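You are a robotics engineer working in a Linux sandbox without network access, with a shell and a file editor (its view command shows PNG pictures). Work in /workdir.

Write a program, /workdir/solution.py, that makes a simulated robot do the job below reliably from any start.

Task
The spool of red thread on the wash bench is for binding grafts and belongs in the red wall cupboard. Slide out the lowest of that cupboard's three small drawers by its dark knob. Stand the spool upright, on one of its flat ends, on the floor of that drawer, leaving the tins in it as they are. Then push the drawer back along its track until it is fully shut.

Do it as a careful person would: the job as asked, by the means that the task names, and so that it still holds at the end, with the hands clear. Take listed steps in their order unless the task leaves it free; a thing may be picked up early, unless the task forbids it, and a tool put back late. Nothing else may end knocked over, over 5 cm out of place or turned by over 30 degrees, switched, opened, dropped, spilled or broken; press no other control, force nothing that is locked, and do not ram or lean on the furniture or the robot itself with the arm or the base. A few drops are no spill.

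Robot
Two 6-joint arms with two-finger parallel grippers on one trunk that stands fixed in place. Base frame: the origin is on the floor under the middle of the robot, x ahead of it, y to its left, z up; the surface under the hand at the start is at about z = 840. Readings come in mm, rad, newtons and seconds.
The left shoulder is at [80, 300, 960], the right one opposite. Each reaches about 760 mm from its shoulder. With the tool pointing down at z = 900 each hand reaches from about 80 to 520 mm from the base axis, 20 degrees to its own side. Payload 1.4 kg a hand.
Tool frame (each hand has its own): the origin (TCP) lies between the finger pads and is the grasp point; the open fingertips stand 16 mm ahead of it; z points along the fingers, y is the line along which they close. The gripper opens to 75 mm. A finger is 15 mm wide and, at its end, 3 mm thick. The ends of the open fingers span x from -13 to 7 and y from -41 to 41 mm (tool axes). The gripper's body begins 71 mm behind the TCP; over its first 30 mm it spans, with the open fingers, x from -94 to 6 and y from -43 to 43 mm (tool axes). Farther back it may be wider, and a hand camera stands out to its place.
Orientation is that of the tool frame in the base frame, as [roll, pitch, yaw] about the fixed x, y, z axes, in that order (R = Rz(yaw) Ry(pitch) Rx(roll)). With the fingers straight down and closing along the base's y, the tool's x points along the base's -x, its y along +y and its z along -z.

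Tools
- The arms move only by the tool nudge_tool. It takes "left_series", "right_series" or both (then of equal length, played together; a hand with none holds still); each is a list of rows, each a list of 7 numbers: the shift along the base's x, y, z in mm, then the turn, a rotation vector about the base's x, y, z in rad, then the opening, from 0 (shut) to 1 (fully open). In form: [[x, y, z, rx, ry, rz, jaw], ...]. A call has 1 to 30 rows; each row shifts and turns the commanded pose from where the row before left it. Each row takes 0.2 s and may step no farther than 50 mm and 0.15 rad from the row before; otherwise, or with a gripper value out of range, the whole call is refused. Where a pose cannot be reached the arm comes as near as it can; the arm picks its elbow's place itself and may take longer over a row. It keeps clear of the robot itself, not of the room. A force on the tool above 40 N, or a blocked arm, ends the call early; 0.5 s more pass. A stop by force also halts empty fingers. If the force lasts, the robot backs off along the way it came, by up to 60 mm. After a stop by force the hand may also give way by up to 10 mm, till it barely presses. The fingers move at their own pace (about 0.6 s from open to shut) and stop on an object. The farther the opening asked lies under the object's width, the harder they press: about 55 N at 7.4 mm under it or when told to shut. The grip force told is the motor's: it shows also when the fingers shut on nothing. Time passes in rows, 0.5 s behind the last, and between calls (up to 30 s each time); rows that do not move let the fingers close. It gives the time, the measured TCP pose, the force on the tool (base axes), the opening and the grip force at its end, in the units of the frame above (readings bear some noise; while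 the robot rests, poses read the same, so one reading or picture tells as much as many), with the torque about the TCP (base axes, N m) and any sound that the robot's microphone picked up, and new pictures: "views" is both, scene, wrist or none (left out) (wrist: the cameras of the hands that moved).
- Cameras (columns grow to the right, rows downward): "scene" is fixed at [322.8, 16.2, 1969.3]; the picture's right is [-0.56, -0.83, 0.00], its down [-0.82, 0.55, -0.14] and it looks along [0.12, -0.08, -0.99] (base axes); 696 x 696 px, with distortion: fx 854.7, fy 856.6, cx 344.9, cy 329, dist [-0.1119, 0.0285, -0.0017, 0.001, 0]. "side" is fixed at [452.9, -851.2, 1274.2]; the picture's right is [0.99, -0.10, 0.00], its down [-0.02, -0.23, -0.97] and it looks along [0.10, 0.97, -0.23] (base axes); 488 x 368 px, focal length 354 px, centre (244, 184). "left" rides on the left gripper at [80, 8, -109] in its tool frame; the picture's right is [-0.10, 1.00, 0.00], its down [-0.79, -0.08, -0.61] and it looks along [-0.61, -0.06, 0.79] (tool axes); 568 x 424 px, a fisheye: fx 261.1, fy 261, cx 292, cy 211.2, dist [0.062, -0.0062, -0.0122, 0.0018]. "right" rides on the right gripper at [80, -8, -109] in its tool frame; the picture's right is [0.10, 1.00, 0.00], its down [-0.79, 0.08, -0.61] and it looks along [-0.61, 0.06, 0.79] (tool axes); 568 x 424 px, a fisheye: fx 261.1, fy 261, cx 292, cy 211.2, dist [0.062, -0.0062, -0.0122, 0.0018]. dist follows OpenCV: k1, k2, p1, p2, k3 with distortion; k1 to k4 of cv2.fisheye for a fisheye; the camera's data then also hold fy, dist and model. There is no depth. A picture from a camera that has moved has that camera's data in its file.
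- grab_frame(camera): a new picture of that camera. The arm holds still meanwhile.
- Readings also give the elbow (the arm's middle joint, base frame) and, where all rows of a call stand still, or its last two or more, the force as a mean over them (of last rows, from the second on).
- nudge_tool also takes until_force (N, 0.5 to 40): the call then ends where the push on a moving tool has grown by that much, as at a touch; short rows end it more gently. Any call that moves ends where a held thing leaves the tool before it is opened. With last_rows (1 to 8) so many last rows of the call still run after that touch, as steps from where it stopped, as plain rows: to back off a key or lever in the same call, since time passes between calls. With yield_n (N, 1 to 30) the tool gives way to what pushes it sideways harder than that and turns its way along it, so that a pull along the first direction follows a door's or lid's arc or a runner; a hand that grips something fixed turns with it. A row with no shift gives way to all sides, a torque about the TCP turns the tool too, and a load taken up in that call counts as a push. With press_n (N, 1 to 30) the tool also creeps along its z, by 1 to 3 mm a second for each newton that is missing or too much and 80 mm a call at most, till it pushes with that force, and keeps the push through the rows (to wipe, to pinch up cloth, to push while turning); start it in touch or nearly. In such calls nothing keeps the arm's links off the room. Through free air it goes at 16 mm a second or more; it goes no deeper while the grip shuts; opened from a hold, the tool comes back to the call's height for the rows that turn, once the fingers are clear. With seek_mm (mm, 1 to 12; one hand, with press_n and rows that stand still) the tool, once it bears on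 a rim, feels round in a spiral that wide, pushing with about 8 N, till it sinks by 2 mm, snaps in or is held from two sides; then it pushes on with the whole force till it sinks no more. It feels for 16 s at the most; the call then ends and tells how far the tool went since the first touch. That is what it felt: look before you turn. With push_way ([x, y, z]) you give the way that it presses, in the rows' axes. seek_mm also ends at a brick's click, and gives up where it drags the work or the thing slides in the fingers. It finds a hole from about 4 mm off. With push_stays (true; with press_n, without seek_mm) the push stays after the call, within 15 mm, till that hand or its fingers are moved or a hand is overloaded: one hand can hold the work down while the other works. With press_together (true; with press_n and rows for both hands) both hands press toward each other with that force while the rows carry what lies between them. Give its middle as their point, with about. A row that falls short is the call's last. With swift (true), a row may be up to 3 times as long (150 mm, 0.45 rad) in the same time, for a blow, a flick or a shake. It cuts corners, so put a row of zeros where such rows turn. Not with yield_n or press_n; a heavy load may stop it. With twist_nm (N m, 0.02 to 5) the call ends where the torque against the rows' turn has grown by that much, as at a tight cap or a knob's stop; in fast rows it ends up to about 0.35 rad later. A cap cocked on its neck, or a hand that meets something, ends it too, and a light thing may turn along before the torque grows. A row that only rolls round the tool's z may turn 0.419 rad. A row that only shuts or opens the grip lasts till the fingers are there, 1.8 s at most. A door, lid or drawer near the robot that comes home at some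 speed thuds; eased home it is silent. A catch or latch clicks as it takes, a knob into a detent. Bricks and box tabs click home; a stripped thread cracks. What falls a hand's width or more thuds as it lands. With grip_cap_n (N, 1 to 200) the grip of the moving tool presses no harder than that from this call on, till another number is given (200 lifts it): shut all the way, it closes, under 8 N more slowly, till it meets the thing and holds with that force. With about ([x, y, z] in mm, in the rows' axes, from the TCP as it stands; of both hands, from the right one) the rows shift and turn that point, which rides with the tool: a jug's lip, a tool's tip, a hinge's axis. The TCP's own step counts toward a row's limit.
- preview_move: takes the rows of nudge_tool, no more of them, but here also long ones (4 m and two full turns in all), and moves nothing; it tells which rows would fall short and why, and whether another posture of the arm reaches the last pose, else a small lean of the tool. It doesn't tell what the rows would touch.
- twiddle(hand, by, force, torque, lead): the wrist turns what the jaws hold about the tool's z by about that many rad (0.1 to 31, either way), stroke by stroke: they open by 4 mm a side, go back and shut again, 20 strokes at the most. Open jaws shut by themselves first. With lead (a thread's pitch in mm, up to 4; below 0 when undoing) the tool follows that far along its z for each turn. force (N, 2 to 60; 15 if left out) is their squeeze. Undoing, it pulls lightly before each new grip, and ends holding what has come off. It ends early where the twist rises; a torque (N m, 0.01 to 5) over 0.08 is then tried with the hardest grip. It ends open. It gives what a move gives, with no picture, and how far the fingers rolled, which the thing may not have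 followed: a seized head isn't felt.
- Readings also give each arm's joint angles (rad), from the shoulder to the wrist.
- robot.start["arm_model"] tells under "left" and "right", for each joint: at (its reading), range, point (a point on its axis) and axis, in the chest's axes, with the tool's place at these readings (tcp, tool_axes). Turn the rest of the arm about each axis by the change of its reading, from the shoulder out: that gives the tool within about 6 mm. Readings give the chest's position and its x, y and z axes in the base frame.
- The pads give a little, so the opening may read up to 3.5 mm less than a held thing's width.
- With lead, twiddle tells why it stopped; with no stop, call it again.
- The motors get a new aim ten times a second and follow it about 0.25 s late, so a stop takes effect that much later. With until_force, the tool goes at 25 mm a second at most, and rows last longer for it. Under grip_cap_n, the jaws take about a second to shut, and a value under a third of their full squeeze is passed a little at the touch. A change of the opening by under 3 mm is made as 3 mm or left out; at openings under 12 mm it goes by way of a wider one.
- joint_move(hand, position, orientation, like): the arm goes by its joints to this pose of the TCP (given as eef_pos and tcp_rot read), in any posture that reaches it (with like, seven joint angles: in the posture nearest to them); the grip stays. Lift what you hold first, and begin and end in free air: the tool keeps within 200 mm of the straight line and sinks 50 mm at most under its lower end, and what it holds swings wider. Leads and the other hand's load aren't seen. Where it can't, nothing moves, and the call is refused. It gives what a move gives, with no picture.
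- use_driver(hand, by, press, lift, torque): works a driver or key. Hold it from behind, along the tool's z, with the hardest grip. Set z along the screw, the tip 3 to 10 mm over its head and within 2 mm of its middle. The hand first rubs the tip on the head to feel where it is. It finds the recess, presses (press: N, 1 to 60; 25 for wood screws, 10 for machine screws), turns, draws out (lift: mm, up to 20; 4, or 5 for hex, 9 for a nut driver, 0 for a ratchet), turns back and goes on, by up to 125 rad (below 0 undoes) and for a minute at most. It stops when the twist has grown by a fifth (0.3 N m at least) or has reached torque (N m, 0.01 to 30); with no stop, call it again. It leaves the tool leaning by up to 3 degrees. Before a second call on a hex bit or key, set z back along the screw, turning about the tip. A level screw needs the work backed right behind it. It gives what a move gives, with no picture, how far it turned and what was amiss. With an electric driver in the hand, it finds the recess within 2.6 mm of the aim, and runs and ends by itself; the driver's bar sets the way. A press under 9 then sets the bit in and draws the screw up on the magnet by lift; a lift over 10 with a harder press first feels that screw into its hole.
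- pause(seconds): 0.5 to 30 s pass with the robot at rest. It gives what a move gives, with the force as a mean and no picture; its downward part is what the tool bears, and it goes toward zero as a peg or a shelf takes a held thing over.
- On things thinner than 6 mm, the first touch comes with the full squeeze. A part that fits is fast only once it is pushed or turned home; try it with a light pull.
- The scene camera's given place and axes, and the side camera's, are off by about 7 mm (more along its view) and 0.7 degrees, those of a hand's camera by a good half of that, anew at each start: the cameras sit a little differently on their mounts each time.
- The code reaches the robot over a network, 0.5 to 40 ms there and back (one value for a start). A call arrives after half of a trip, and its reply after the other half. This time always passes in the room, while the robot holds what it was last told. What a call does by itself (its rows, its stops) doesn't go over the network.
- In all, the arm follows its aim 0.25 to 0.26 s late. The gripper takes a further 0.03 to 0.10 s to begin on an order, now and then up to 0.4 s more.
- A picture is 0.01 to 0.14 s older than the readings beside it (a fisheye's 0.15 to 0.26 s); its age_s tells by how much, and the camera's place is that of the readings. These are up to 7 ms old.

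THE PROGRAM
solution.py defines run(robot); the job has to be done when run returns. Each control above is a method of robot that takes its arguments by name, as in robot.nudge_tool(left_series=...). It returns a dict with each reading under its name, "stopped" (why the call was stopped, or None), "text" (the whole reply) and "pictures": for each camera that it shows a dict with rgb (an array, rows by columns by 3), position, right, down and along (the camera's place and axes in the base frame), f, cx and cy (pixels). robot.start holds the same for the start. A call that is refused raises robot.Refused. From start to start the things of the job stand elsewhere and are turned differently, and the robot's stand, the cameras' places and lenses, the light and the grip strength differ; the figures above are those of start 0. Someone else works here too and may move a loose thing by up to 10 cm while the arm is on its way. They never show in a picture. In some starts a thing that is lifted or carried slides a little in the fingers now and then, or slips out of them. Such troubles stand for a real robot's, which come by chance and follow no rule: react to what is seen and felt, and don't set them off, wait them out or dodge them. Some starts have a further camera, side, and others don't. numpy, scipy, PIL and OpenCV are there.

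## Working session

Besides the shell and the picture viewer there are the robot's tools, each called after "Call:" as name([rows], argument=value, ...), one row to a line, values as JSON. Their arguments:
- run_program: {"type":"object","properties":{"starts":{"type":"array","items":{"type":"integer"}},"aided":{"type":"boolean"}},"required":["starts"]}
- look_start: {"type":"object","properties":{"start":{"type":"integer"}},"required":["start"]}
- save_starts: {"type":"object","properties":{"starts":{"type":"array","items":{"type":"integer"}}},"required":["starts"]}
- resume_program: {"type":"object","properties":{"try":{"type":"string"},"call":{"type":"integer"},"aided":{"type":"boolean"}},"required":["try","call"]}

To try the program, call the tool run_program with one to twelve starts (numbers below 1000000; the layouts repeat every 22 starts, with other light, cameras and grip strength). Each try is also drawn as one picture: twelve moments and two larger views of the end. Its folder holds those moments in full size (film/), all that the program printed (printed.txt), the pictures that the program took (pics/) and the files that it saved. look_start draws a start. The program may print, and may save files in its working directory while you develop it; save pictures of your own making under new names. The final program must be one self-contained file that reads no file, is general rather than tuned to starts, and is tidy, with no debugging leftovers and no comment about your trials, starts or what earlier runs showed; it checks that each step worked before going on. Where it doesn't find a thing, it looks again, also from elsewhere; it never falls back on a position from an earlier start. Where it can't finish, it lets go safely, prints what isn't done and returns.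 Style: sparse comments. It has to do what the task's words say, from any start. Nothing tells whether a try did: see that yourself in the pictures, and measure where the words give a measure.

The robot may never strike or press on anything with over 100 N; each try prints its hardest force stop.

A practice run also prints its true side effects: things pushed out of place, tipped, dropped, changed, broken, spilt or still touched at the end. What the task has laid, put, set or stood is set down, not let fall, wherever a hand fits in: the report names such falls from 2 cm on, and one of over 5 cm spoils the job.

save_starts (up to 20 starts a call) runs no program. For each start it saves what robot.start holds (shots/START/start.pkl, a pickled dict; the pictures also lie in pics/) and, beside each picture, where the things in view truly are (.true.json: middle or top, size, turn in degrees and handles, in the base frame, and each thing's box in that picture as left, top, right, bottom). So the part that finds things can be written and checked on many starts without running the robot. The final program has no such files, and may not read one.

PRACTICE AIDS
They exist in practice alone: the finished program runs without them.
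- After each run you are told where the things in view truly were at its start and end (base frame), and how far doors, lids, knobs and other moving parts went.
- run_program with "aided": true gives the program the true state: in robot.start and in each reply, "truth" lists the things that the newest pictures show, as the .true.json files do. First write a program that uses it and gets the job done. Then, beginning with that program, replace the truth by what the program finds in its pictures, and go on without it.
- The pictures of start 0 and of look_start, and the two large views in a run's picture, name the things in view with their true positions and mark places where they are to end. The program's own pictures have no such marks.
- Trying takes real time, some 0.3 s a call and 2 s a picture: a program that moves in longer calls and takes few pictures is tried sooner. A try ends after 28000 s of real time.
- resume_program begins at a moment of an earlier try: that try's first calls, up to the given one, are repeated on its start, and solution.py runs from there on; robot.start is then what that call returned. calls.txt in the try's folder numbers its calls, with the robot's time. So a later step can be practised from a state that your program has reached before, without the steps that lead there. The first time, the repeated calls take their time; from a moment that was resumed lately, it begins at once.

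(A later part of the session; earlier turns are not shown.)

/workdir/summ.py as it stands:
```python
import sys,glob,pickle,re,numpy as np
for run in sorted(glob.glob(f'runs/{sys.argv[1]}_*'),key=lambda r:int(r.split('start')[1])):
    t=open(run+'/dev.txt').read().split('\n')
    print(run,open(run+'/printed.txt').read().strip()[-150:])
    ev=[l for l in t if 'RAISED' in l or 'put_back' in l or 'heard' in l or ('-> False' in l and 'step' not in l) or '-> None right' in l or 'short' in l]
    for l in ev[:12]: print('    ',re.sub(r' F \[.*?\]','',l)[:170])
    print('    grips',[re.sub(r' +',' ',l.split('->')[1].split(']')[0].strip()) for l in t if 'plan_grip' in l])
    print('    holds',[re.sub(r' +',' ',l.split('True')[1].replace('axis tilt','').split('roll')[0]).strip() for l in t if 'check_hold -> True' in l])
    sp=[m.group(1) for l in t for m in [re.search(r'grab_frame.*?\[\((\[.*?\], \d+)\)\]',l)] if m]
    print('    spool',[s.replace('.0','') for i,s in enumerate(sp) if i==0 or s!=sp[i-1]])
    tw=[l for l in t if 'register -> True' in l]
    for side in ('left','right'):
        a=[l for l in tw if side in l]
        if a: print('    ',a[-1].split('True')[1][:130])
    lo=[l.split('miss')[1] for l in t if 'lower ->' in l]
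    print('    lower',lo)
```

Call:
run_program(starts=[2,4,5,7,8,9,10,12], aided=true)

```text
start 2: the program ran to its end; ended at 162 s after 102 calls; force stops 0; side effects: none; picture: runs/013_start2/film.png
truly, at the start (base frame, mm): grafting drawer middle [692.0, 20.0, 1158.0], slid to 0.0 (shut 0.0, open 158.0); thread spool middle [645.0, -303.0, 862.0], turned -150.0 degrees; soap tablet middle [435.0, -305.0, 849.0], turned -78.0 degrees; soap tablet middle [435.0, -250.0, 849.0], turned -90.0 degrees; soap tablet middle [505.0, -305.0, 849.0], turned -54.0 degrees; soap tablet middle [505.0, -250.0, 849.0], turned -66.0 degrees; well pump switch middle [476.0, 375.0, 752.0], turned to -30.0 degrees (shut -30.0, open 30.0); priming cock middle [515.0, 482.0, 830.0], turned to -0.0 degrees (shut 0.0, open 90.0); peg drawer middle [523.0, -406.0, 702.0], slid to 0.0 (shut 0.0, open 360.0); dish cloth middle [440.0, -566.0, 841.0], its own corners [[308.0, -494.0, 841.0], [309.0, -498.0, 843.0], [569.0, -498.0, 843.0], [570.0, -497.0, 841.0]], 53% lying open; pot of basil middle [710.0, -471.0, 965.0], turned -90.0 degrees
truly, at the end (base frame, mm): grafting drawer middle [692.0, 20.0, 1158.0], slid to -0.0 (shut 0.0, open 158.0); thread spool middle [736.0, -73.0, 1161.0], turned -147.0 degrees; soap tablet middle [435.0, -305.0, 849.0], turned -78.0 degrees; soap tablet middle [435.0, -250.0, 849.0], turned -90.0 degrees; soap tablet middle [505.0, -305.0, 849.0], turned -54.0 degrees; soap tablet middle [505.0, -250.0, 849.0], turned -66.0 degrees; dish cloth middle [440.0, -566.0, 841.0], its own corners [[308.0, -494.0, 841.0], [309.0, -498.0, 843.0], [569.0, -498.0, 843.0], [570.0, -497.0, 841.0]], 53% lying open;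 peg drawer middle [523.0, -406.0, 702.0], slid to 0.0 (shut 0.0, open 360.0); pot of basil middle [710.0, -471.0, 965.0], turned -90.0 degrees; plant tag drawer middle [692.0, 20.0, 1247.0], slid to 0.0 (shut 0.0, open 158.0); priming cock middle [515.0, 482.0, 830.0], turned to -0.0 degrees (shut 0.0, open 90.0); button drawer middle [736.0, -283.0, 1276.0], slid to 0.0 (shut 0.0, open 115.0); elastic drawer middle [736.0, -398.0, 1276.0], slid to 0.0 (shut 0.0, open 115.0); raffia drawer middle [692.0, 20.0, 1335.0], slid to 0.0 (shut 0.0, open 158.0)
truly, parts that move: grafting drawer slides from 0 (shut) to 158 (open) mm: 0 at the start, 0 to 158.4 on the way, -0 at the end; well pump switch turns from -30 (shut) to 30 (open) degrees: -30 at the start, -30 to -30 on the way, -30 at the end; priming cock turns from 0 (shut) to 90 (open) degrees: -0 at the start, -0 to -0 on the way, -0 at the end; peg drawer slides from 0 (shut) to 360 (open) mm: 0 at the start, 0 to 0 on the way, 0 at the end; plant tag drawer slides from 0 (shut) to 158 (open) mm: 0 at the start, 0 to 0 on the way, 0 at the end; raffia drawer slides from 0 (shut) to 158 (open) mm: 0 at the start, 0 to 0 on the way, 0 at the end; button drawer slides from 0 (shut) to 115 (open) mm: 0 at the start, 0 to 0 on the way, 0 at the end; elastic drawer slides from 0 (shut) to 115 (open) mm: 0 at the start, 0 to 0 on the way, 0 at the end
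Done: the spool stands in the lowest drawer, and the drawer is shut.

start 4: the program ran to its end; ended at 164 s after 108 calls; force stops 0; side effects: none; picture: runs/013_start4/film.png
truly, at the start (base frame, mm): grafting drawer middle [692.0, 20.0, 1158.0], slid to 0.0 (shut 0.0, open 158.0); thread spool middle [679.0, -305.0, 862.0], turned -140.0 degrees; soap tablet middle [420.0, -305.0, 849.0], turned -78.0 degrees; soap tablet middle [420.0, -250.0, 849.0], turned -90.0 degrees; soap tablet middle [490.0, -305.0, 849.0], turned -54.0 degrees; soap tablet middle [490.0, -250.0, 849.0], turned -66.0 degrees; well pump switch middle [476.0, 375.0, 752.0], turned to -30.0 degrees (shut -30.0, open 30.0); priming cock middle [515.0, 482.0, 830.0], turned to -0.0 degrees (shut 0.0, open 90.0); peg drawer middle [523.0, -406.0, 702.0], slid to 0.0 (shut 0.0, open 360.0); dish cloth middle [440.0, -566.0, 841.0], its own corners [[308.0, -494.0, 841.0], [309.0, -498.0, 843.0], [569.0, -498.0, 843.0], [570.0, -497.0, 841.0]], 53% lying open; pot of basil middle [710.0, -471.0, 965.0], turned -90.0 degrees
truly, at the end (base frame, mm): grafting drawer middle [692.0, 20.0, 1158.0], slid to -0.0 (shut 0.0, open 158.0); thread spool middle [723.0, -73.0, 1161.0], turned -145.0 degrees; soap tablet middle [420.0, -305.0, 849.0], turned -78.0 degrees; soap tablet middle [420.0, -250.0, 849.0], turned -90.0 degrees; soap tablet middle [490.0, -305.0, 849.0], turned -54.0 degrees; soap tablet middle [490.0, -250.0, 849.0], turned -66.0 degrees; dish cloth middle [440.0, -566.0, 841.0], its own corners [[308.0, -494.0, 841.0], [309.0, -498.0, 843.0], [569.0, -498.0, 843.0], [570.0, -497.0, 841.0]], 53% lying open; pot of basil middle [710.0,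 -471.0, 965.0], turned -90.0 degrees; plant tag drawer middle [692.0, 20.0, 1247.0], slid to 0.0 (shut 0.0, open 158.0); well pump switch middle [476.0, 375.0, 752.0], turned to -30.0 degrees (shut -30.0, open 30.0); priming cock middle [515.0, 482.0, 830.0], turned to -0.0 degrees (shut 0.0, open 90.0); button drawer middle [736.0, -283.0, 1276.0], slid to 0.0 (shut 0.0, open 115.0); elastic drawer middle [736.0, -398.0, 1276.0], slid to 0.0 (shut 0.0, open 115.0); raffia drawer middle [692.0, 20.0, 1335.0], slid to 0.0 (shut 0.0, open 158.0); thimble drawer middle [736.0, -513.0, 1276.0], slid to 0.0 (shut 0.0, open 115.0)
truly, parts that move: grafting drawer slides from 0 (shut) to 158 (open) mm: 0 at the start, 0 to 158.4 on the way, -0 at the end; well pump switch turns from -30 (shut) to 30 (open) degrees: -30 at the start, -30 to -30 on the way, -30 at the end; priming cock turns from 0 (shut) to 90 (open) degrees: -0 at the start, -0 to -0 on the way, -0 at the end; peg drawer slides from 0 (shut) to 360 (open) mm: 0 at the start, 0 to 0 on the way, 0 at the end; plant tag drawer slides from 0 (shut) to 158 (open) mm: 0 at the start, 0 to 0 on the way, 0 at the end; raffia drawer slides from 0 (shut) to 158 (open) mm: 0 at the start, 0 to 0 on the way, 0 at the end; button drawer slides from 0 (shut) to 115 (open) mm: 0 at the start, 0 to 0 on the way, 0 at the end; elastic drawer slides from 0 (shut) to 115 (open) mm: 0 at the start, 0 to 0 on the way, 0 at the end
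Done: the spool stands in the lowest drawer, and the drawer is shut.

start 5: the program ran to its end; ended at 165 s after 107 calls; force stops 0; side effects: none; picture: runs/013_start5/film.png
truly, at the start (base frame, mm): grafting drawer middle [692.0, 20.0, 1158.0], slid to 0.0 (shut 0.0, open 158.0); thread spool middle [536.0, -266.0, 862.0], turned 137.0 degrees; soap tablet middle [424.0, -305.0, 849.0], turned -54.0 degrees; soap tablet middle [354.0, -305.0, 849.0], turned -78.0 degrees; soap tablet middle [424.0, -250.0, 849.0], turned -66.0 degrees; soap tablet middle [354.0, -250.0, 849.0], turned -90.0 degrees; well pump switch middle [476.0, 375.0, 752.0], turned to -30.0 degrees (shut -30.0, open 30.0); priming cock middle [515.0, 482.0, 830.0], turned to -0.0 degrees (shut 0.0, open 90.0); peg drawer middle [523.0, -406.0, 702.0], slid to 0.0 (shut 0.0, open 360.0); dish cloth middle [440.0, -566.0, 841.0], its own corners [[308.0, -494.0, 841.0], [309.0, -498.0, 843.0], [569.0, -498.0, 843.0], [570.0, -497.0, 841.0]], 53% lying open; pot of basil middle [710.0, -471.0, 965.0], turned -90.0 degrees
truly, at the end (base frame, mm): grafting drawer middle [692.0, 20.0, 1158.0], slid to -0.0 (shut 0.0, open 158.0); thread spool middle [711.0, -76.0, 1161.0], turned 149.0 degrees; soap tablet middle [424.0, -305.0, 849.0], turned -54.0 degrees; soap tablet middle [354.0, -305.0, 849.0], turned -78.0 degrees; soap tablet middle [424.0, -250.0, 849.0], turned -66.0 degrees; soap tablet middle [354.0, -250.0, 849.0], turned -90.0 degrees; dish cloth middle [440.0, -566.0, 841.0], its own corners [[308.0, -494.0, 841.0], [309.0, -498.0, 843.0], [569.0, -498.0, 843.0], [570.0, -497.0, 841.0]], 53% lying open; peg drawer middle [523.0, -406.0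, 702.0], slid to 0.0 (shut 0.0, open 360.0); pot of basil middle [710.0, -471.0, 965.0], turned -90.0 degrees; plant tag drawer middle [692.0, 20.0, 1247.0], slid to 0.0 (shut 0.0, open 158.0); well pump switch middle [476.0, 375.0, 752.0], turned to -30.0 degrees (shut -30.0, open 30.0); priming cock middle [515.0, 482.0, 830.0], turned to -0.0 degrees (shut 0.0, open 90.0); button drawer middle [736.0, -283.0, 1276.0], slid to 0.0 (shut 0.0, open 115.0); elastic drawer middle [736.0, -398.0, 1276.0], slid to 0.0 (shut 0.0, open 115.0); raffia drawer middle [692.0, 20.0, 1335.0], slid to 0.0 (shut 0.0, open 158.0)
truly, parts that move: grafting drawer slides from 0 (shut) to 158 (open) mm: 0 at the start, 0 to 158.4 on the way, -0 at the end; well pump switch turns from -30 (shut) to 30 (open) degrees: -30 at the start, -30 to -30 on the way, -30 at the end; priming cock turns from 0 (shut) to 90 (open) degrees: -0 at the start, -0 to -0 on the way, -0 at the end; peg drawer slides from 0 (shut) to 360 (open) mm: 0 at the start, 0 to 0 on the way, 0 at the end; plant tag drawer slides from 0 (shut) to 158 (open) mm: 0 at the start, 0 to 0 on the way, 0 at the end; raffia drawer slides from 0 (shut) to 158 (open) mm: 0 at the start, 0 to 0 on the way, 0 at the end; button drawer slides from 0 (shut) to 115 (open) mm: 0 at the start, 0 to 0 on the way, 0 at the end; elastic drawer slides from 0 (shut) to 115 (open) mm: 0 at the start, 0 to 0 on the way, 0 at the end
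Done: the spool stands in the lowest drawer, and the drawer is shut.

start 7: the program ran to its end; ended at 166 s after 108 calls; force stops 0; side effects: none; picture: runs/013_start7/film.png
truly, at the start (base frame, mm): grafting drawer middle [692.0, 20.0, 1158.0], slid to 0.0 (shut 0.0, open 158.0); thread spool middle [682.0, -296.0, 862.0], turned -5.0 degrees; soap tablet middle [390.0, -331.0, 849.0], turned -90.0 degrees; soap tablet middle [460.0, -331.0, 849.0], turned -66.0 degrees; soap tablet middle [390.0, -386.0, 849.0], turned -78.0 degrees; soap tablet middle [460.0, -386.0, 849.0], turned -54.0 degrees; well pump switch middle [476.0, 375.0, 752.0], turned to -30.0 degrees (shut -30.0, open 30.0); priming cock middle [515.0, 482.0, 830.0], turned to -0.0 degrees (shut 0.0, open 90.0); peg drawer middle [523.0, -406.0, 702.0], slid to 0.0 (shut 0.0, open 360.0); dish cloth middle [440.0, -566.0, 841.0], its own corners [[308.0, -494.0, 841.0], [309.0, -498.0, 843.0], [569.0, -498.0, 843.0], [570.0, -497.0, 841.0]], 53% lying open; pot of basil middle [710.0, -471.0, 965.0], turned -90.0 degrees
truly, at the end (base frame, mm): grafting drawer middle [692.0, 20.0, 1158.0], slid to -0.0 (shut 0.0, open 158.0); thread spool middle [712.0, -81.0, 1161.0], turned -4.0 degrees; soap tablet middle [390.0, -331.0, 849.0], turned -90.0 degrees; soap tablet middle [390.0, -386.0, 849.0], turned -78.0 degrees; soap tablet middle [460.0, -331.0, 849.0], turned -66.0 degrees; soap tablet middle [460.0, -386.0, 849.0], turned -54.0 degrees; dish cloth middle [440.0, -566.0, 841.0], its own corners [[308.0, -494.0, 841.0], [309.0, -498.0, 843.0], [569.0, -498.0, 843.0], [570.0, -497.0, 841.0]], 53% lying open; peg drawer middle [523.0, -406.0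, 702.0], slid to 0.0 (shut 0.0, open 360.0); pot of basil middle [710.0, -471.0, 965.0], turned -90.0 degrees; plant tag drawer middle [692.0, 20.0, 1247.0], slid to 0.0 (shut 0.0, open 158.0); well pump switch middle [476.0, 375.0, 752.0], turned to -30.0 degrees (shut -30.0, open 30.0); priming cock middle [515.0, 482.0, 830.0], turned to -0.0 degrees (shut 0.0, open 90.0); button drawer middle [736.0, -283.0, 1276.0], slid to 0.0 (shut 0.0, open 115.0); elastic drawer middle [736.0, -398.0, 1276.0], slid to 0.0 (shut 0.0, open 115.0); raffia drawer middle [692.0, 20.0, 1335.0], slid to 0.0 (shut 0.0, open 158.0)
truly, parts that move: grafting drawer slides from 0 (shut) to 158 (open) mm: 0 at the start, 0 to 158.4 on the way, -0 at the end; well pump switch turns from -30 (shut) to 30 (open) degrees: -30 at the start, -30 to -30 on the way, -30 at the end; priming cock turns from 0 (shut) to 90 (open) degrees: -0 at the start, -0 to -0 on the way, -0 at the end; peg drawer slides from 0 (shut) to 360 (open) mm: 0 at the start, 0 to 0 on the way, 0 at the end; plant tag drawer slides from 0 (shut) to 158 (open) mm: 0 at the start, 0 to 0 on the way, 0 at the end; raffia drawer slides from 0 (shut) to 158 (open) mm: 0 at the start, 0 to 0 on the way, 0 at the end; button drawer slides from 0 (shut) to 115 (open) mm: 0 at the start, 0 to 0 on the way, 0 at the end; elastic drawer slides from 0 (shut) to 115 (open) mm: 0 at the start, 0 to 0 on the way, 0 at the end
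Done: the spool stands in the lowest drawer, and the drawer is shut.

start 8: the program ran to its end; ended at 226 s after 162 calls; force stops 0; side effects: none; picture: runs/013_start8/film.png
truly, at the start (base frame, mm): grafting drawer middle [692.0, 20.0, 1158.0], slid to 0.0 (shut 0.0, open 158.0); thread spool middle [727.0, -216.0, 862.0], turned -89.0 degrees; soap tablet middle [483.0, -305.0, 849.0], turned -78.0 degrees; soap tablet middle [483.0, -250.0, 849.0], turned -90.0 degrees; soap tablet middle [553.0, -305.0, 849.0], turned -54.0 degrees; soap tablet middle [553.0, -250.0, 849.0], turned -66.0 degrees; well pump switch middle [476.0, 375.0, 752.0], turned to -30.0 degrees (shut -30.0, open 30.0); priming cock middle [515.0, 482.0, 830.0], turned to -0.0 degrees (shut 0.0, open 90.0); peg drawer middle [523.0, -406.0, 702.0], slid to 0.0 (shut 0.0, open 360.0); dish cloth middle [440.0, -566.0, 841.0], its own corners [[308.0, -494.0, 841.0], [309.0, -498.0, 843.0], [569.0, -498.0, 843.0], [570.0, -497.0, 841.0]], 53% lying open; pot of basil middle [710.0, -471.0, 965.0], turned -90.0 degrees
truly, at the end (base frame, mm): grafting drawer middle [692.0, 20.0, 1158.0], slid to -0.0 (shut 0.0, open 158.0); thread spool middle [736.0, -78.0, 1161.0], turned -79.0 degrees; soap tablet middle [483.0, -305.0, 849.0], turned -78.0 degrees; soap tablet middle [483.0, -250.0, 849.0], turned -90.0 degrees; soap tablet middle [553.0, -305.0, 849.0], turned -54.0 degrees; soap tablet middle [553.0, -250.0, 849.0], turned -66.0 degrees; dish cloth middle [440.0, -566.0, 841.0], its own corners [[308.0, -494.0, 841.0], [309.0, -498.0, 843.0], [569.0, -498.0, 843.0], [570.0, -497.0, 841.0]], 53% lying open; peg drawer middle [523.0, -406.0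, 702.0], slid to 0.0 (shut 0.0, open 360.0); pot of basil middle [710.0, -471.0, 965.0], turned -90.0 degrees; plant tag drawer middle [692.0, 20.0, 1247.0], slid to 0.0 (shut 0.0, open 158.0); well pump switch middle [476.0, 375.0, 752.0], turned to -30.0 degrees (shut -30.0, open 30.0); priming cock middle [515.0, 482.0, 830.0], turned to -0.0 degrees (shut 0.0, open 90.0); button drawer middle [736.0, -283.0, 1276.0], slid to 0.0 (shut 0.0, open 115.0); elastic drawer middle [736.0, -398.0, 1276.0], slid to 0.0 (shut 0.0, open 115.0); raffia drawer middle [692.0, 20.0, 1335.0], slid to 0.0 (shut 0.0, open 158.0)
truly, parts that move: grafting drawer slides from 0 (shut) to 158 (open) mm: 0 at the start, 0 to 158.4 on the way, -0 at the end; well pump switch turns from -30 (shut) to 30 (open) degrees: -30 at the start, -30 to -30 on the way, -30 at the end; priming cock turns from 0 (shut) to 90 (open) degrees: -0 at the start, -0 to -0 on the way, -0 at the end; peg drawer slides from 0 (shut) to 360 (open) mm: 0 at the start, 0 to 0 on the way, 0 at the end; plant tag drawer slides from 0 (shut) to 158 (open) mm: 0 at the start, 0 to 0 on the way, 0 at the end; raffia drawer slides from 0 (shut) to 158 (open) mm: 0 at the start, 0 to 0 on the way, 0 at the end; button drawer slides from 0 (shut) to 115 (open) mm: 0 at the start, 0 to 0 on the way, 0 at the end; elastic drawer slides from 0 (shut) to 115 (open) mm: 0 at the start, 0 to 0 on the way, 0 at the end
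Done: the spool stands in the lowest drawer, and the drawer is shut.

start 9: the program ran to its end; ended at 158 s after 103 calls; force stops 0; side effects: none; picture: runs/013_start9/film.png
truly, at the start (base frame, mm): grafting drawer middle [692.0, 20.0, 1158.0], slid to 0.0 (shut 0.0, open 158.0); thread spool middle [625.0, -248.0, 862.0], turned 10.0 degrees; grafting drawer top [730.0, 20.0, 1139.0], turned -90.0 degrees; soap tablet middle [425.0, -305.0, 849.0], turned -54.0 degrees; soap tablet middle [355.0, -305.0, 849.0], turned -78.0 degrees; soap tablet middle [425.0, -250.0, 849.0], turned -66.0 degrees; soap tablet middle [355.0, -250.0, 849.0], turned -90.0 degrees; well pump switch middle [476.0, 375.0, 752.0], turned to -30.0 degrees (shut -30.0, open 30.0); priming cock middle [515.0, 482.0, 830.0], turned to -0.0 degrees (shut 0.0, open 90.0); peg drawer middle [523.0, -406.0, 702.0], slid to 0.0 (shut 0.0, open 360.0); dish cloth middle [440.0, -566.0, 841.0], its own corners [[308.0, -494.0, 841.0], [309.0, -498.0, 843.0], [569.0, -498.0, 843.0], [570.0, -497.0, 841.0]], 53% lying open; pot of basil middle [710.0, -471.0, 965.0], turned -90.0 degrees
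truly, at the end (base frame, mm): grafting drawer middle [692.0, 20.0, 1158.0], slid to -0.0 (shut 0.0, open 158.0); thread spool middle [717.0, -76.0, 1161.0], turned 0.0 degrees; soap tablet middle [355.0, -305.0, 849.0], turned -78.0 degrees; soap tablet middle [425.0, -305.0, 849.0], turned -54.0 degrees; soap tablet middle [355.0, -250.0, 849.0], turned -90.0 degrees; soap tablet middle [425.0, -250.0, 849.0], turned -66.0 degrees; dish cloth middle [440.0, -566.0, 841.0], its own corners [[308.0, -494.0, 841.0], [309.0, -498.0, 843.0], [569.0, -498.0, 843.0], [570.0, -497.0, 841.0]], 53% lying open; peg drawer middle [523.0, -406.0, 702.0], slid to 0.0 (shut 0.0, open 360.0); pot of basil middle [710.0, -471.0, 965.0], turned -90.0 degrees; plant tag drawer middle [692.0, 20.0, 1247.0], slid to 0.0 (shut 0.0, open 158.0); well pump switch middle [476.0, 375.0, 752.0], turned to -30.0 degrees (shut -30.0, open 30.0); priming cock middle [515.0, 482.0, 830.0], turned to -0.0 degrees (shut 0.0, open 90.0); raffia drawer middle [692.0, 20.0, 1335.0], slid to 0.0 (shut 0.0, open 158.0); button drawer middle [736.0, -283.0, 1276.0], slid to 0.0 (shut 0.0, open 115.0); elastic drawer middle [736.0, -398.0, 1276.0], slid to 0.0 (shut 0.0, open 115.0)
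truly, parts that move: grafting drawer slides from 0 (shut) to 158 (open) mm: 0 at the start, 0 to 158.4 on the way, -0 at the end; well pump switch turns from -30 (shut) to 30 (open) degrees: -30 at the start, -30 to -30 on the way, -30 at the end; priming cock turns from 0 (shut) to 90 (open) degrees: -0 at the start, -0 to -0 on the way, -0 at the end; peg drawer slides from 0 (shut) to 360 (open) mm: 0 at the start, 0 to 0 on the way, 0 at the end; plant tag drawer slides from 0 (shut) to 158 (open) mm: 0 at the start, 0 to 0 on the way, 0 at the end; raffia drawer slides from 0 (shut) to 158 (open) mm: 0 at the start, 0 to 0 on the way, 0 at the end; button drawer slides from 0 (shut) to 115 (open) mm: 0 at the start, 0 to 0 on the way, 0 at the end; elastic drawer slides from 0 (shut) to 115 (open) mm: 0 at the start, 0 to 0 on the way, 0 at the end
Done: the spool stands in the lowest drawer, and the drawer is shut.

start 10: the program ran to its end; ended at 160 s after 104 calls; force stops 0; side effects: none; picture: runs/013_start10/film.png
truly, at the start (base frame, mm): grafting drawer middle [742.0, -30.0, 1158.0], slid to 0.0 (shut 0.0, open 158.0); thread spool middle [637.0, -320.0, 862.0], turned -86.0 degrees; soap tablet middle [440.0, -414.0, 849.0], turned -90.0 degrees; soap tablet middle [510.0, -414.0, 849.0], turned -66.0 degrees; soap tablet middle [440.0, -469.0, 849.0], turned -78.0 degrees; well pump switch middle [526.0, 325.0, 752.0], turned to -30.0 degrees (shut -30.0, open 30.0); soap tablet middle [510.0, -469.0, 849.0], turned -54.0 degrees; priming cock middle [565.0, 432.0, 830.0], turned to -0.0 degrees (shut 0.0, open 90.0); peg drawer middle [573.0, -456.0, 702.0], slid to 0.0 (shut 0.0, open 360.0); dish cloth middle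 [490.0, -616.0, 841.0], its own corners [[358.0, -544.0, 841.0], [359.0, -548.0, 843.0], [619.0, -548.0, 843.0], [620.0, -547.0, 841.0]], 53% lying open; hand pump lever middle [220.0, 636.0, 993.0], turned to -0.0 degrees (shut 0.0, open 35.0); pot of basil middle [760.0, -521.0, 965.0], turned -90.0 degrees; suction valve middle [385.0, 600.0, 580.0], turned to 90.0 degrees (shut 0.0, open 90.0)
truly, at the end (base frame, mm): grafting drawer middle [742.0, -30.0, 1158.0], slid to -0.0 (shut 0.0, open 158.0); thread spool middle [770.0, -124.0, 1161.0], turned -85.0 degrees; soap tablet middle [440.0, -414.0, 849.0], turned -90.0 degrees; soap tablet middle [510.0, -414.0, 849.0], turned -66.0 degrees; soap tablet middle [440.0, -469.0, 849.0], turned -78.0 degrees; soap tablet middle [510.0, -469.0, 849.0], turned -54.0 degrees; dish cloth middle [490.0, -616.0, 841.0], its own corners [[358.0, -544.0, 841.0], [359.0, -548.0, 843.0], [619.0, -548.0, 843.0], [620.0, -547.0, 841.0]], 53% lying open; well pump switch middle [526.0, 325.0, 752.0], turned to -30.0 degrees (shut -30.0, open 30.0); peg drawer middle [573.0, -456.0, 702.0], slid to 0.0 (shut 0.0, open 360.0); priming cock middle [565.0, 432.0, 830.0], turned to -0.0 degrees (shut 0.0, open 90.0); pot of basil middle [760.0, -521.0, 965.0], turned -90.0 degrees; plant tag drawer middle [742.0, -30.0, 1247.0], slid to 0.0 (shut 0.0, open 158.0)
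truly, parts that move: grafting drawer slides from 0 (shut) to 158 (open) mm: 0 at the start, 0 to 158.4 on the way, -0 at the end; well pump switch turns from -30 (shut) to 30 (open) degrees: -30 at the start, -30 to -30 on the way, -30 at the end; priming cock turns from 0 (shut) to 90 (open) degrees: -0 at the start, -0 to -0 on the way, -0 at the end; peg drawer slides from 0 (shut) to 360 (open) mm: 0 at the start, 0 to 0 on the way, 0 at the end; hand pump lever turns from 0 (shut) to 35 (open) degrees: -0 at the start, -0 to -0 on the way, -0 at the end; suction valve turns from 0 (shut) to 90 (open) degrees: 90 at the start, 90 to 90 on the way, 90 at the end; plant tag drawer slides from 0 (shut) to 158 (open) mm: 0 at the start, 0 to 0 on the way, 0 at the end; raffia drawer slides from 0 (shut) to 158 (open) mm: 0 at the start, 0 to 0 on the way, 0 at the end
Done: the spool stands in the lowest drawer, and the drawer is shut.

start 12: the program ran to its end; ended at 159 s after 105 calls; force stops 0; side effects: none; picture: runs/013_start12/film.png
truly, at the start (base frame, mm): grafting drawer middle [692.0, 20.0, 1158.0], slid to 0.0 (shut 0.0, open 158.0); thread spool middle [602.0, -219.0, 862.0], turned 150.0 degrees; soap tablet middle [443.0, -305.0, 849.0], turned -78.0 degrees; soap tablet middle [443.0, -250.0, 849.0], turned -90.0 degrees; soap tablet middle [513.0, -305.0, 849.0], turned -54.0 degrees; soap tablet middle [513.0, -250.0, 849.0], turned -66.0 degrees; well pump switch middle [476.0, 375.0, 752.0], turned to -30.0 degrees (shut -30.0, open 30.0); priming cock middle [515.0, 482.0, 830.0], turned to -0.0 degrees (shut 0.0, open 90.0); peg drawer middle [523.0, -406.0, 702.0], slid to 0.0 (shut 0.0, open 360.0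); dish cloth middle [440.0, -566.0, 841.0], its own corners [[308.0, -494.0, 841.0], [309.0, -498.0, 843.0], [569.0, -498.0, 843.0], [570.0, -497.0, 841.0]], 53% lying open; pot of basil middle [710.0, -471.0, 965.0], turned -90.0 degrees
truly, at the end (base frame, mm): grafting drawer middle [692.0, 20.0, 1158.0], slid to -0.0 (shut 0.0, open 158.0); thread spool middle [718.0, -75.0, 1161.0], turned 142.0 degrees; soap tablet middle [443.0, -305.0, 849.0], turned -78.0 degrees; soap tablet middle [443.0, -250.0, 849.0], turned -90.0 degrees; soap tablet middle [513.0, -305.0, 849.0], turned -54.0 degrees; soap tablet middle [513.0, -250.0, 849.0], turned -66.0 degrees; dish cloth middle [440.0, -566.0, 841.0], its own corners [[308.0, -494.0, 841.0], [309.0, -498.0, 843.0], [569.0, -498.0, 843.0], [570.0, -497.0, 841.0]], 53% lying open; peg drawer middle [523.0, -406.0, 702.0], slid to 0.0 (shut 0.0, open 360.0); pot of basil middle [710.0, -471.0, 965.0], turned -90.0 degrees; plant tag drawer middle [692.0, 20.0, 1247.0], slid to 0.0 (shut 0.0, open 158.0); button drawer middle [736.0, -283.0, 1276.0], slid to 0.0 (shut 0.0, open 115.0); elastic drawer middle [736.0, -398.0, 1276.0], slid to 0.0 (shut 0.0, open 115.0); raffia drawer middle [692.0, 20.0, 1335.0], slid to 0.0 (shut 0.0, open 158.0); thimble drawer middle [736.0, -513.0, 1276.0], slid to 0.0 (shut 0.0, open 115.0)
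truly, parts that move: grafting drawer slides from 0 (shut) to 158 (open) mm: 0 at the start, 0 to 158.4 on the way, -0 at the end; well pump switch turns from -30 (shut) to 30 (open) degrees: -30 at the start, -30 to -30 on the way, -30 at the end; priming cock turns from 0 (shut) to 90 (open) degrees: -0 at the start, -0 to -0 on the way, -0 at the end; peg drawer slides from 0 (shut) to 360 (open) mm: 0 at the start, 0 to 0 on the way, 0 at the end; plant tag drawer slides from 0 (shut) to 158 (open) mm: 0 at the start, 0 to 0 on the way, 0 at the end; raffia drawer slides from 0 (shut) to 158 (open) mm: 0 at the start, 0 to 0 on the way, 0 at the end; button drawer slides from 0 (shut) to 115 (open) mm: 0 at the start, 0 to 0 on the way, 0 at the end; elastic drawer slides from 0 (shut) to 115 (open) mm: 0 at the start, 0 to 0 on the way, 0 at the end
Done: the spool stands in the lowest drawer, and the drawer is shut.
```

```bash
cd /workdir && ls && python3 summ.py 013 2>&1 | head -150
```

```text
build.sh
devlib.py
geo.py
old
pics
runs
shots
show.py
solution.py
src
start0
summ.py
t_13.py
t_arc.py
t_arm.py
t_clut.py
t_col.py
t_cup.py
t_cup2.py
t_dr.py
t_fing.py
t_fing2.py
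t_lag.py
t_place.py
t_plan.py
t_rect.py
t_scene.py
t_sp.py
t_spot.py
t_z.py
tmp
runs/013_start2 Done: the spool stands in the lowest drawer, and the drawer is shut.
    grips ['(R(h24 t58 r0), [[ 0.3 0.1 17.1', '(R(h0 t52 r0), [[ 1.2 0. 17.']
    holds ['[ 9.7 0. 13.6] 53.3', '[ 9.4 0.4 13.6] 52.6', '[ 9.7 0.3 12.8] 51.8', '[ 9.4 0.4 13.1] 51.6']
    spool ['[645, -303, 862], 0', '[613, -329, 917], 0', '[469, -76, 1296], 34', '[506, -70, 1282], 32', '[555, -71, 1258], 26', '[578, -73, 1161], 0', '[736, -73, 1161], 0']
      left bias [ 8.3 -0.6 -7.6] twist [ 0.9  0.7 -0. ] mount [ 3.2  1.6 -6. ] out 0.5 origin [ 595.    18.3 1156.6]
      right bias [-4.1  1.2  6.8] twist [ 3.8 -1.8 -1.2] mount [ 1.  -2.2 -1.6] out 158.6 origin [ 595.    18.3 1156.6]
    lower [' [-2.  -1.9  2.9] [ 0.1 -0.2 -0.4]']
runs/013_start4 Done: the spool stands in the lowest drawer, and the drawer is shut.
    grips ['(R(h8 t58 r0), [[ 0.3 0. 17.1', '(R(h8 t58 r0), [[ 0.3 0. 17.1']
    holds ['[ 9.3 0.4 11.5] 58.4', '[ 9.3 0.5 11.8] 58.9', '[ 9.1 0.4 11.8] 58.3', '[ 9.1 0.6 11.8] 57.9']
    spool ['[679, -305, 862], 0', '[647, -334, 920], 0', '[459, -78, 1293], 28', '[505, -71, 1282], 28', '[541, -71, 1256], 18', '[565, -73, 1161], 0', '[723, -73, 1161], 0']
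      left bias [  6.8   2.7 -20.8] twist [0.5 3.8 0.9] mount [ 5.9  2.  -5.3] out 0.4 origin [ 581.9   17.6 1156.8]
      right bias [-12.4   1.1  -0.7] twist [-4.3  0.2 -0.3] mount [-2.3  2.9  0.8] out 158.3 origin [ 581.9   17.6 1156.8]
    lower [' [-0.9 -0.6  0.6] [0.4 0.  0.1]']
runs/013_start5 Done: the spool stands in the lowest drawer, and the drawer is shut.
     57 close_in -> False 
     150   #98 l 7 p [600.2, 23.1, 1154.8] gap 21.1  ['heard: thud']
    grips ['(R(h0 t52 r0), [[ 1.2 0. 17.', '(R(h-12 t58 r0), [[ 0.3 -0.1 17.1', '(R(h-12 t58 r0), [[ 0.3 -0.1 17.1']
    holds ['[19.5 -0.3 5.6] 58.6', '[19.4 -0.4 5.9] 59.3', '[19.5 -0.5 5.8] 59.2', '[19.4 -0.3 5.6] 59.1']
    spool ['[536, -266, 862], 0', '[485, -216, 862], 0', '[446, -231, 919], 1', '[474, -73, 1286], 28', '[497, -72, 1270], 27', '[533, -74, 1256], 19', '[552, -76, 1161], 0', '[711, -76, 1161], 0']
      left bias [-1.5 -1.2  1.7] twist [-0.1 -1.   0.6] mount [ 4.1 -1.9 -2.4] out 0.8 origin [ 594.9   21.1 1156.8]
      right bias [  6.9   2.3 -10.9] twist [-1.6  1.6 -1.2] mount [-3.5  1.6  5.6] out 158.6 origin [ 594.9   21.1 1156.8]
    lower [' [-1.1 -0.5 -0.8] [-0.2  0.3 -0. ]']
runs/013_start7 Done: the spool stands in the lowest drawer, and the drawer is shut.
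    grips ['(R(h0 t58 r0), [[ 0.3 0. 17.1', '(R(h0 t58 r0), [[ 0.3 0. 17.1']
    holds ['[13.7 0.2 8.8] 56.9', '[13.5 0.2 9.1] 57.4', '[13.4 0.4 9.2] 57.1', '[13.6 0.2 8.7] 56.4']
    spool ['[682, -296, 862], 0', '[650, -319, 917], 0', '[488, -78, 1290], 30', '[501, -73, 1279], 29', '[517, -76, 1255], 16', '[554, -81, 1161], 0', '[712, -81, 1161], 0']
      left bias [ 2.7 -4.3 -2.7] twist [ 4.7 -0.4 -0.9] mount [4.6 2.7 0.2] out 0.6 origin [ 595.    16.1 1156. ]
      right bias [ 14.   -2.7 -25.1] twist [-7.5  3.8  0.5] mount [-0.4 -2.1  2.5] out 159.0 origin [ 595.    16.1 1156. ]
    lower [' [ 0.9 -0.3  0.3] [ 0.1 -0.1 -0. ]']
runs/013_start8 Done: the spool stands in the lowest drawer, and the drawer is shut.
     56 close_in -> False 
     80 close_in -> False 
     87 spool_stands -> False 
     100 close_in -> False 
     107 spool_stands -> False 
    grips ['(R(h32 t58 r0), [[ 0.3 0.2 17.1', '(R(h16 t52 r0), [[ 1.1 0.3 17.', '(R(h0 t52 r0), [[ 1.2 0. 17.', '(R(h12 t52 r0), [[ 1.1 0.2 17.', '(R(h0 t52 r0), [[ 1.2 0. 17.', '(R(h16 t52 r0), [[ 1.1 0.3 17.', '(R(h0 t52 r0), [[ 1.2 0. 17.']
    holds ['[ 6.6 0.6 11.7] 54.2', '[ 6.6 0.6 11.7] 54.2', '[10.5 0.5 14. ] 49.7', '[10.4 0.5 13.9] 49.3']
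    spool ['[727, -216, 862], 0', '[665, -230, 862], 0', '[636, -257, 920], 1', '[480, -71, 1294], 36', '[507, -72, 1288], 34', '[550, -74, 1262], 29', '[578, -78, 1161], 0', '[736, -78, 1161], 0']
      left bias [0.6 0.6 5.2] twist [-1.1 -1.3 -0.6] mount [ 6.  -0.9 -1.4] out 0.3 origin [ 596.5   21.  1157. ]
      right bias [ 4.8  4.4 -7.1] twist [ 0.8 -0.  -1.4] mount [-4.7 -7.3 -3. ] out 156.6 origin [ 596.5   21.  1157. ]
    lower [' [-1.2 -0.9 -0.7] [-0.3  0.3  0.2]']
runs/013_start9 Done: the spool stands in the lowest drawer, and the drawer is shut.
    grips ['(R(h0 t58 r0), [[ 0.3 0. 17.1', '(R(h0 t58 r0), [[ 0.3 0. 17.1']
    holds ['[16.1 -0.2 7. ] 58.0', '[15.9 -0.3 7.6] 58.6', '[16. -0.3 7.2] 57.8', '[16. -0.4 7.1] 57.7']
    spool ['[625, -248, 862], 0', '[590, -272, 915], 1', '[487, -68, 1289], 29', '[500, -72, 1277], 27', '[529, -73, 1256], 17', '[559, -76, 1161], 0', '[717, -76, 1161], 0']
      left bias [-6.8  1.2 18.3] twist [-0.5 -3.7 -1.1] mount [-0.1 -0.9 -6.3] out 0.4 origin [ 601.9   22.  1157.2]
      right bias [ 16.7   6.2 -15.1] twist [-3.2  2.3 -0.3] mount [-0.9 -1.8  4. ] out 158.3 origin [ 601.9   22.  1157.2]
    lower [' [ 0.4 -0.3  1.2] [-0.2 -0.   0.1]']
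runs/013_start10 Done: the spool stands in the lowest drawer, and the drawer is shut.
    grips ['(R(h-4 t58 r0), [[ 0.3 -0. 17.1', '(R(h-4 t58 r0), [[ 0.3 -0. 17.1']
    holds ['[18.1 0.4 4. ] 58.0', '[17.7 0.6 4.4] 58.0', '[17.9 0.5 4.2] 58.2', '[18. 0.4 4.1] 57.7']
    spool ['[637, -320, 862], 0', '[600, -345, 916], 0', '[516, -122, 1290], 28', '[547, -120, 1275], 27', '[595, -121, 1253], 22', '[612, -124, 1161], 0', '[770, -124, 1161], 0']
      left bias [ 3.8  1.1 -8.7] twist [1.1 0.9 1.4] mount [ 0.4  0.6 -5. ] out 0.4 origin [ 642.8  -26.7 1156.8]
      right bias [ 1.1  5.4 -2.7] twist [0.1 0.4 0.7] mount [ 4.5 -2.6 -7.8] out 158.3 origin [ 642.8  -26.7 1156.8]
    lower [' [-1.4 -1.4  4.8] [ 0.1 -0.3  0. ]']
runs/013_start12 Done: the spool stands in the lowest drawer, and the drawer is shut.
     146   #96 l 7 p [586.9, 20.4, 1168.9] gap 20.9  ['heard: thud']
    grips ['(R(h0 t52 r0), [[ 1.2 0. 17.', '(R(h0 t52 r0), [[ 1.2 0. 17.']
    holds ['[19. -0.8 4.5] 52.3', '[19.1 -0.6 4.2] 53.4', '[19.1 -0.6 4.2] 53.7', '[19.3 -0.7 4.1] 53.7']
    spool ['[602, -219, 862], 0', '[562, -245, 918], 1', '[455, -73, 1286], 34', '[497, -73, 1272], 32', '[538, -74, 1257], 25', '[559, -75, 1161], 0', '[718, -75, 1161], 0']
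      left bias [  5.4   2.  -12.5] twist [ 3.9  1.1 -2.5] mount [ 5.5 -0.2 -2.7] out 0.5 origin [ 585.8   21.1 1156.8]
      right bias [-8.2  4.6  0.8] twist [1.2 0.  0.3] mount [ 5.7  1.2 -4. ] out 158.4 origin [ 585.8   21.1 1156.8]
    lower [' [-0.4 -0.4  0.6] [-0.1 -0.2 -0.1]']
```

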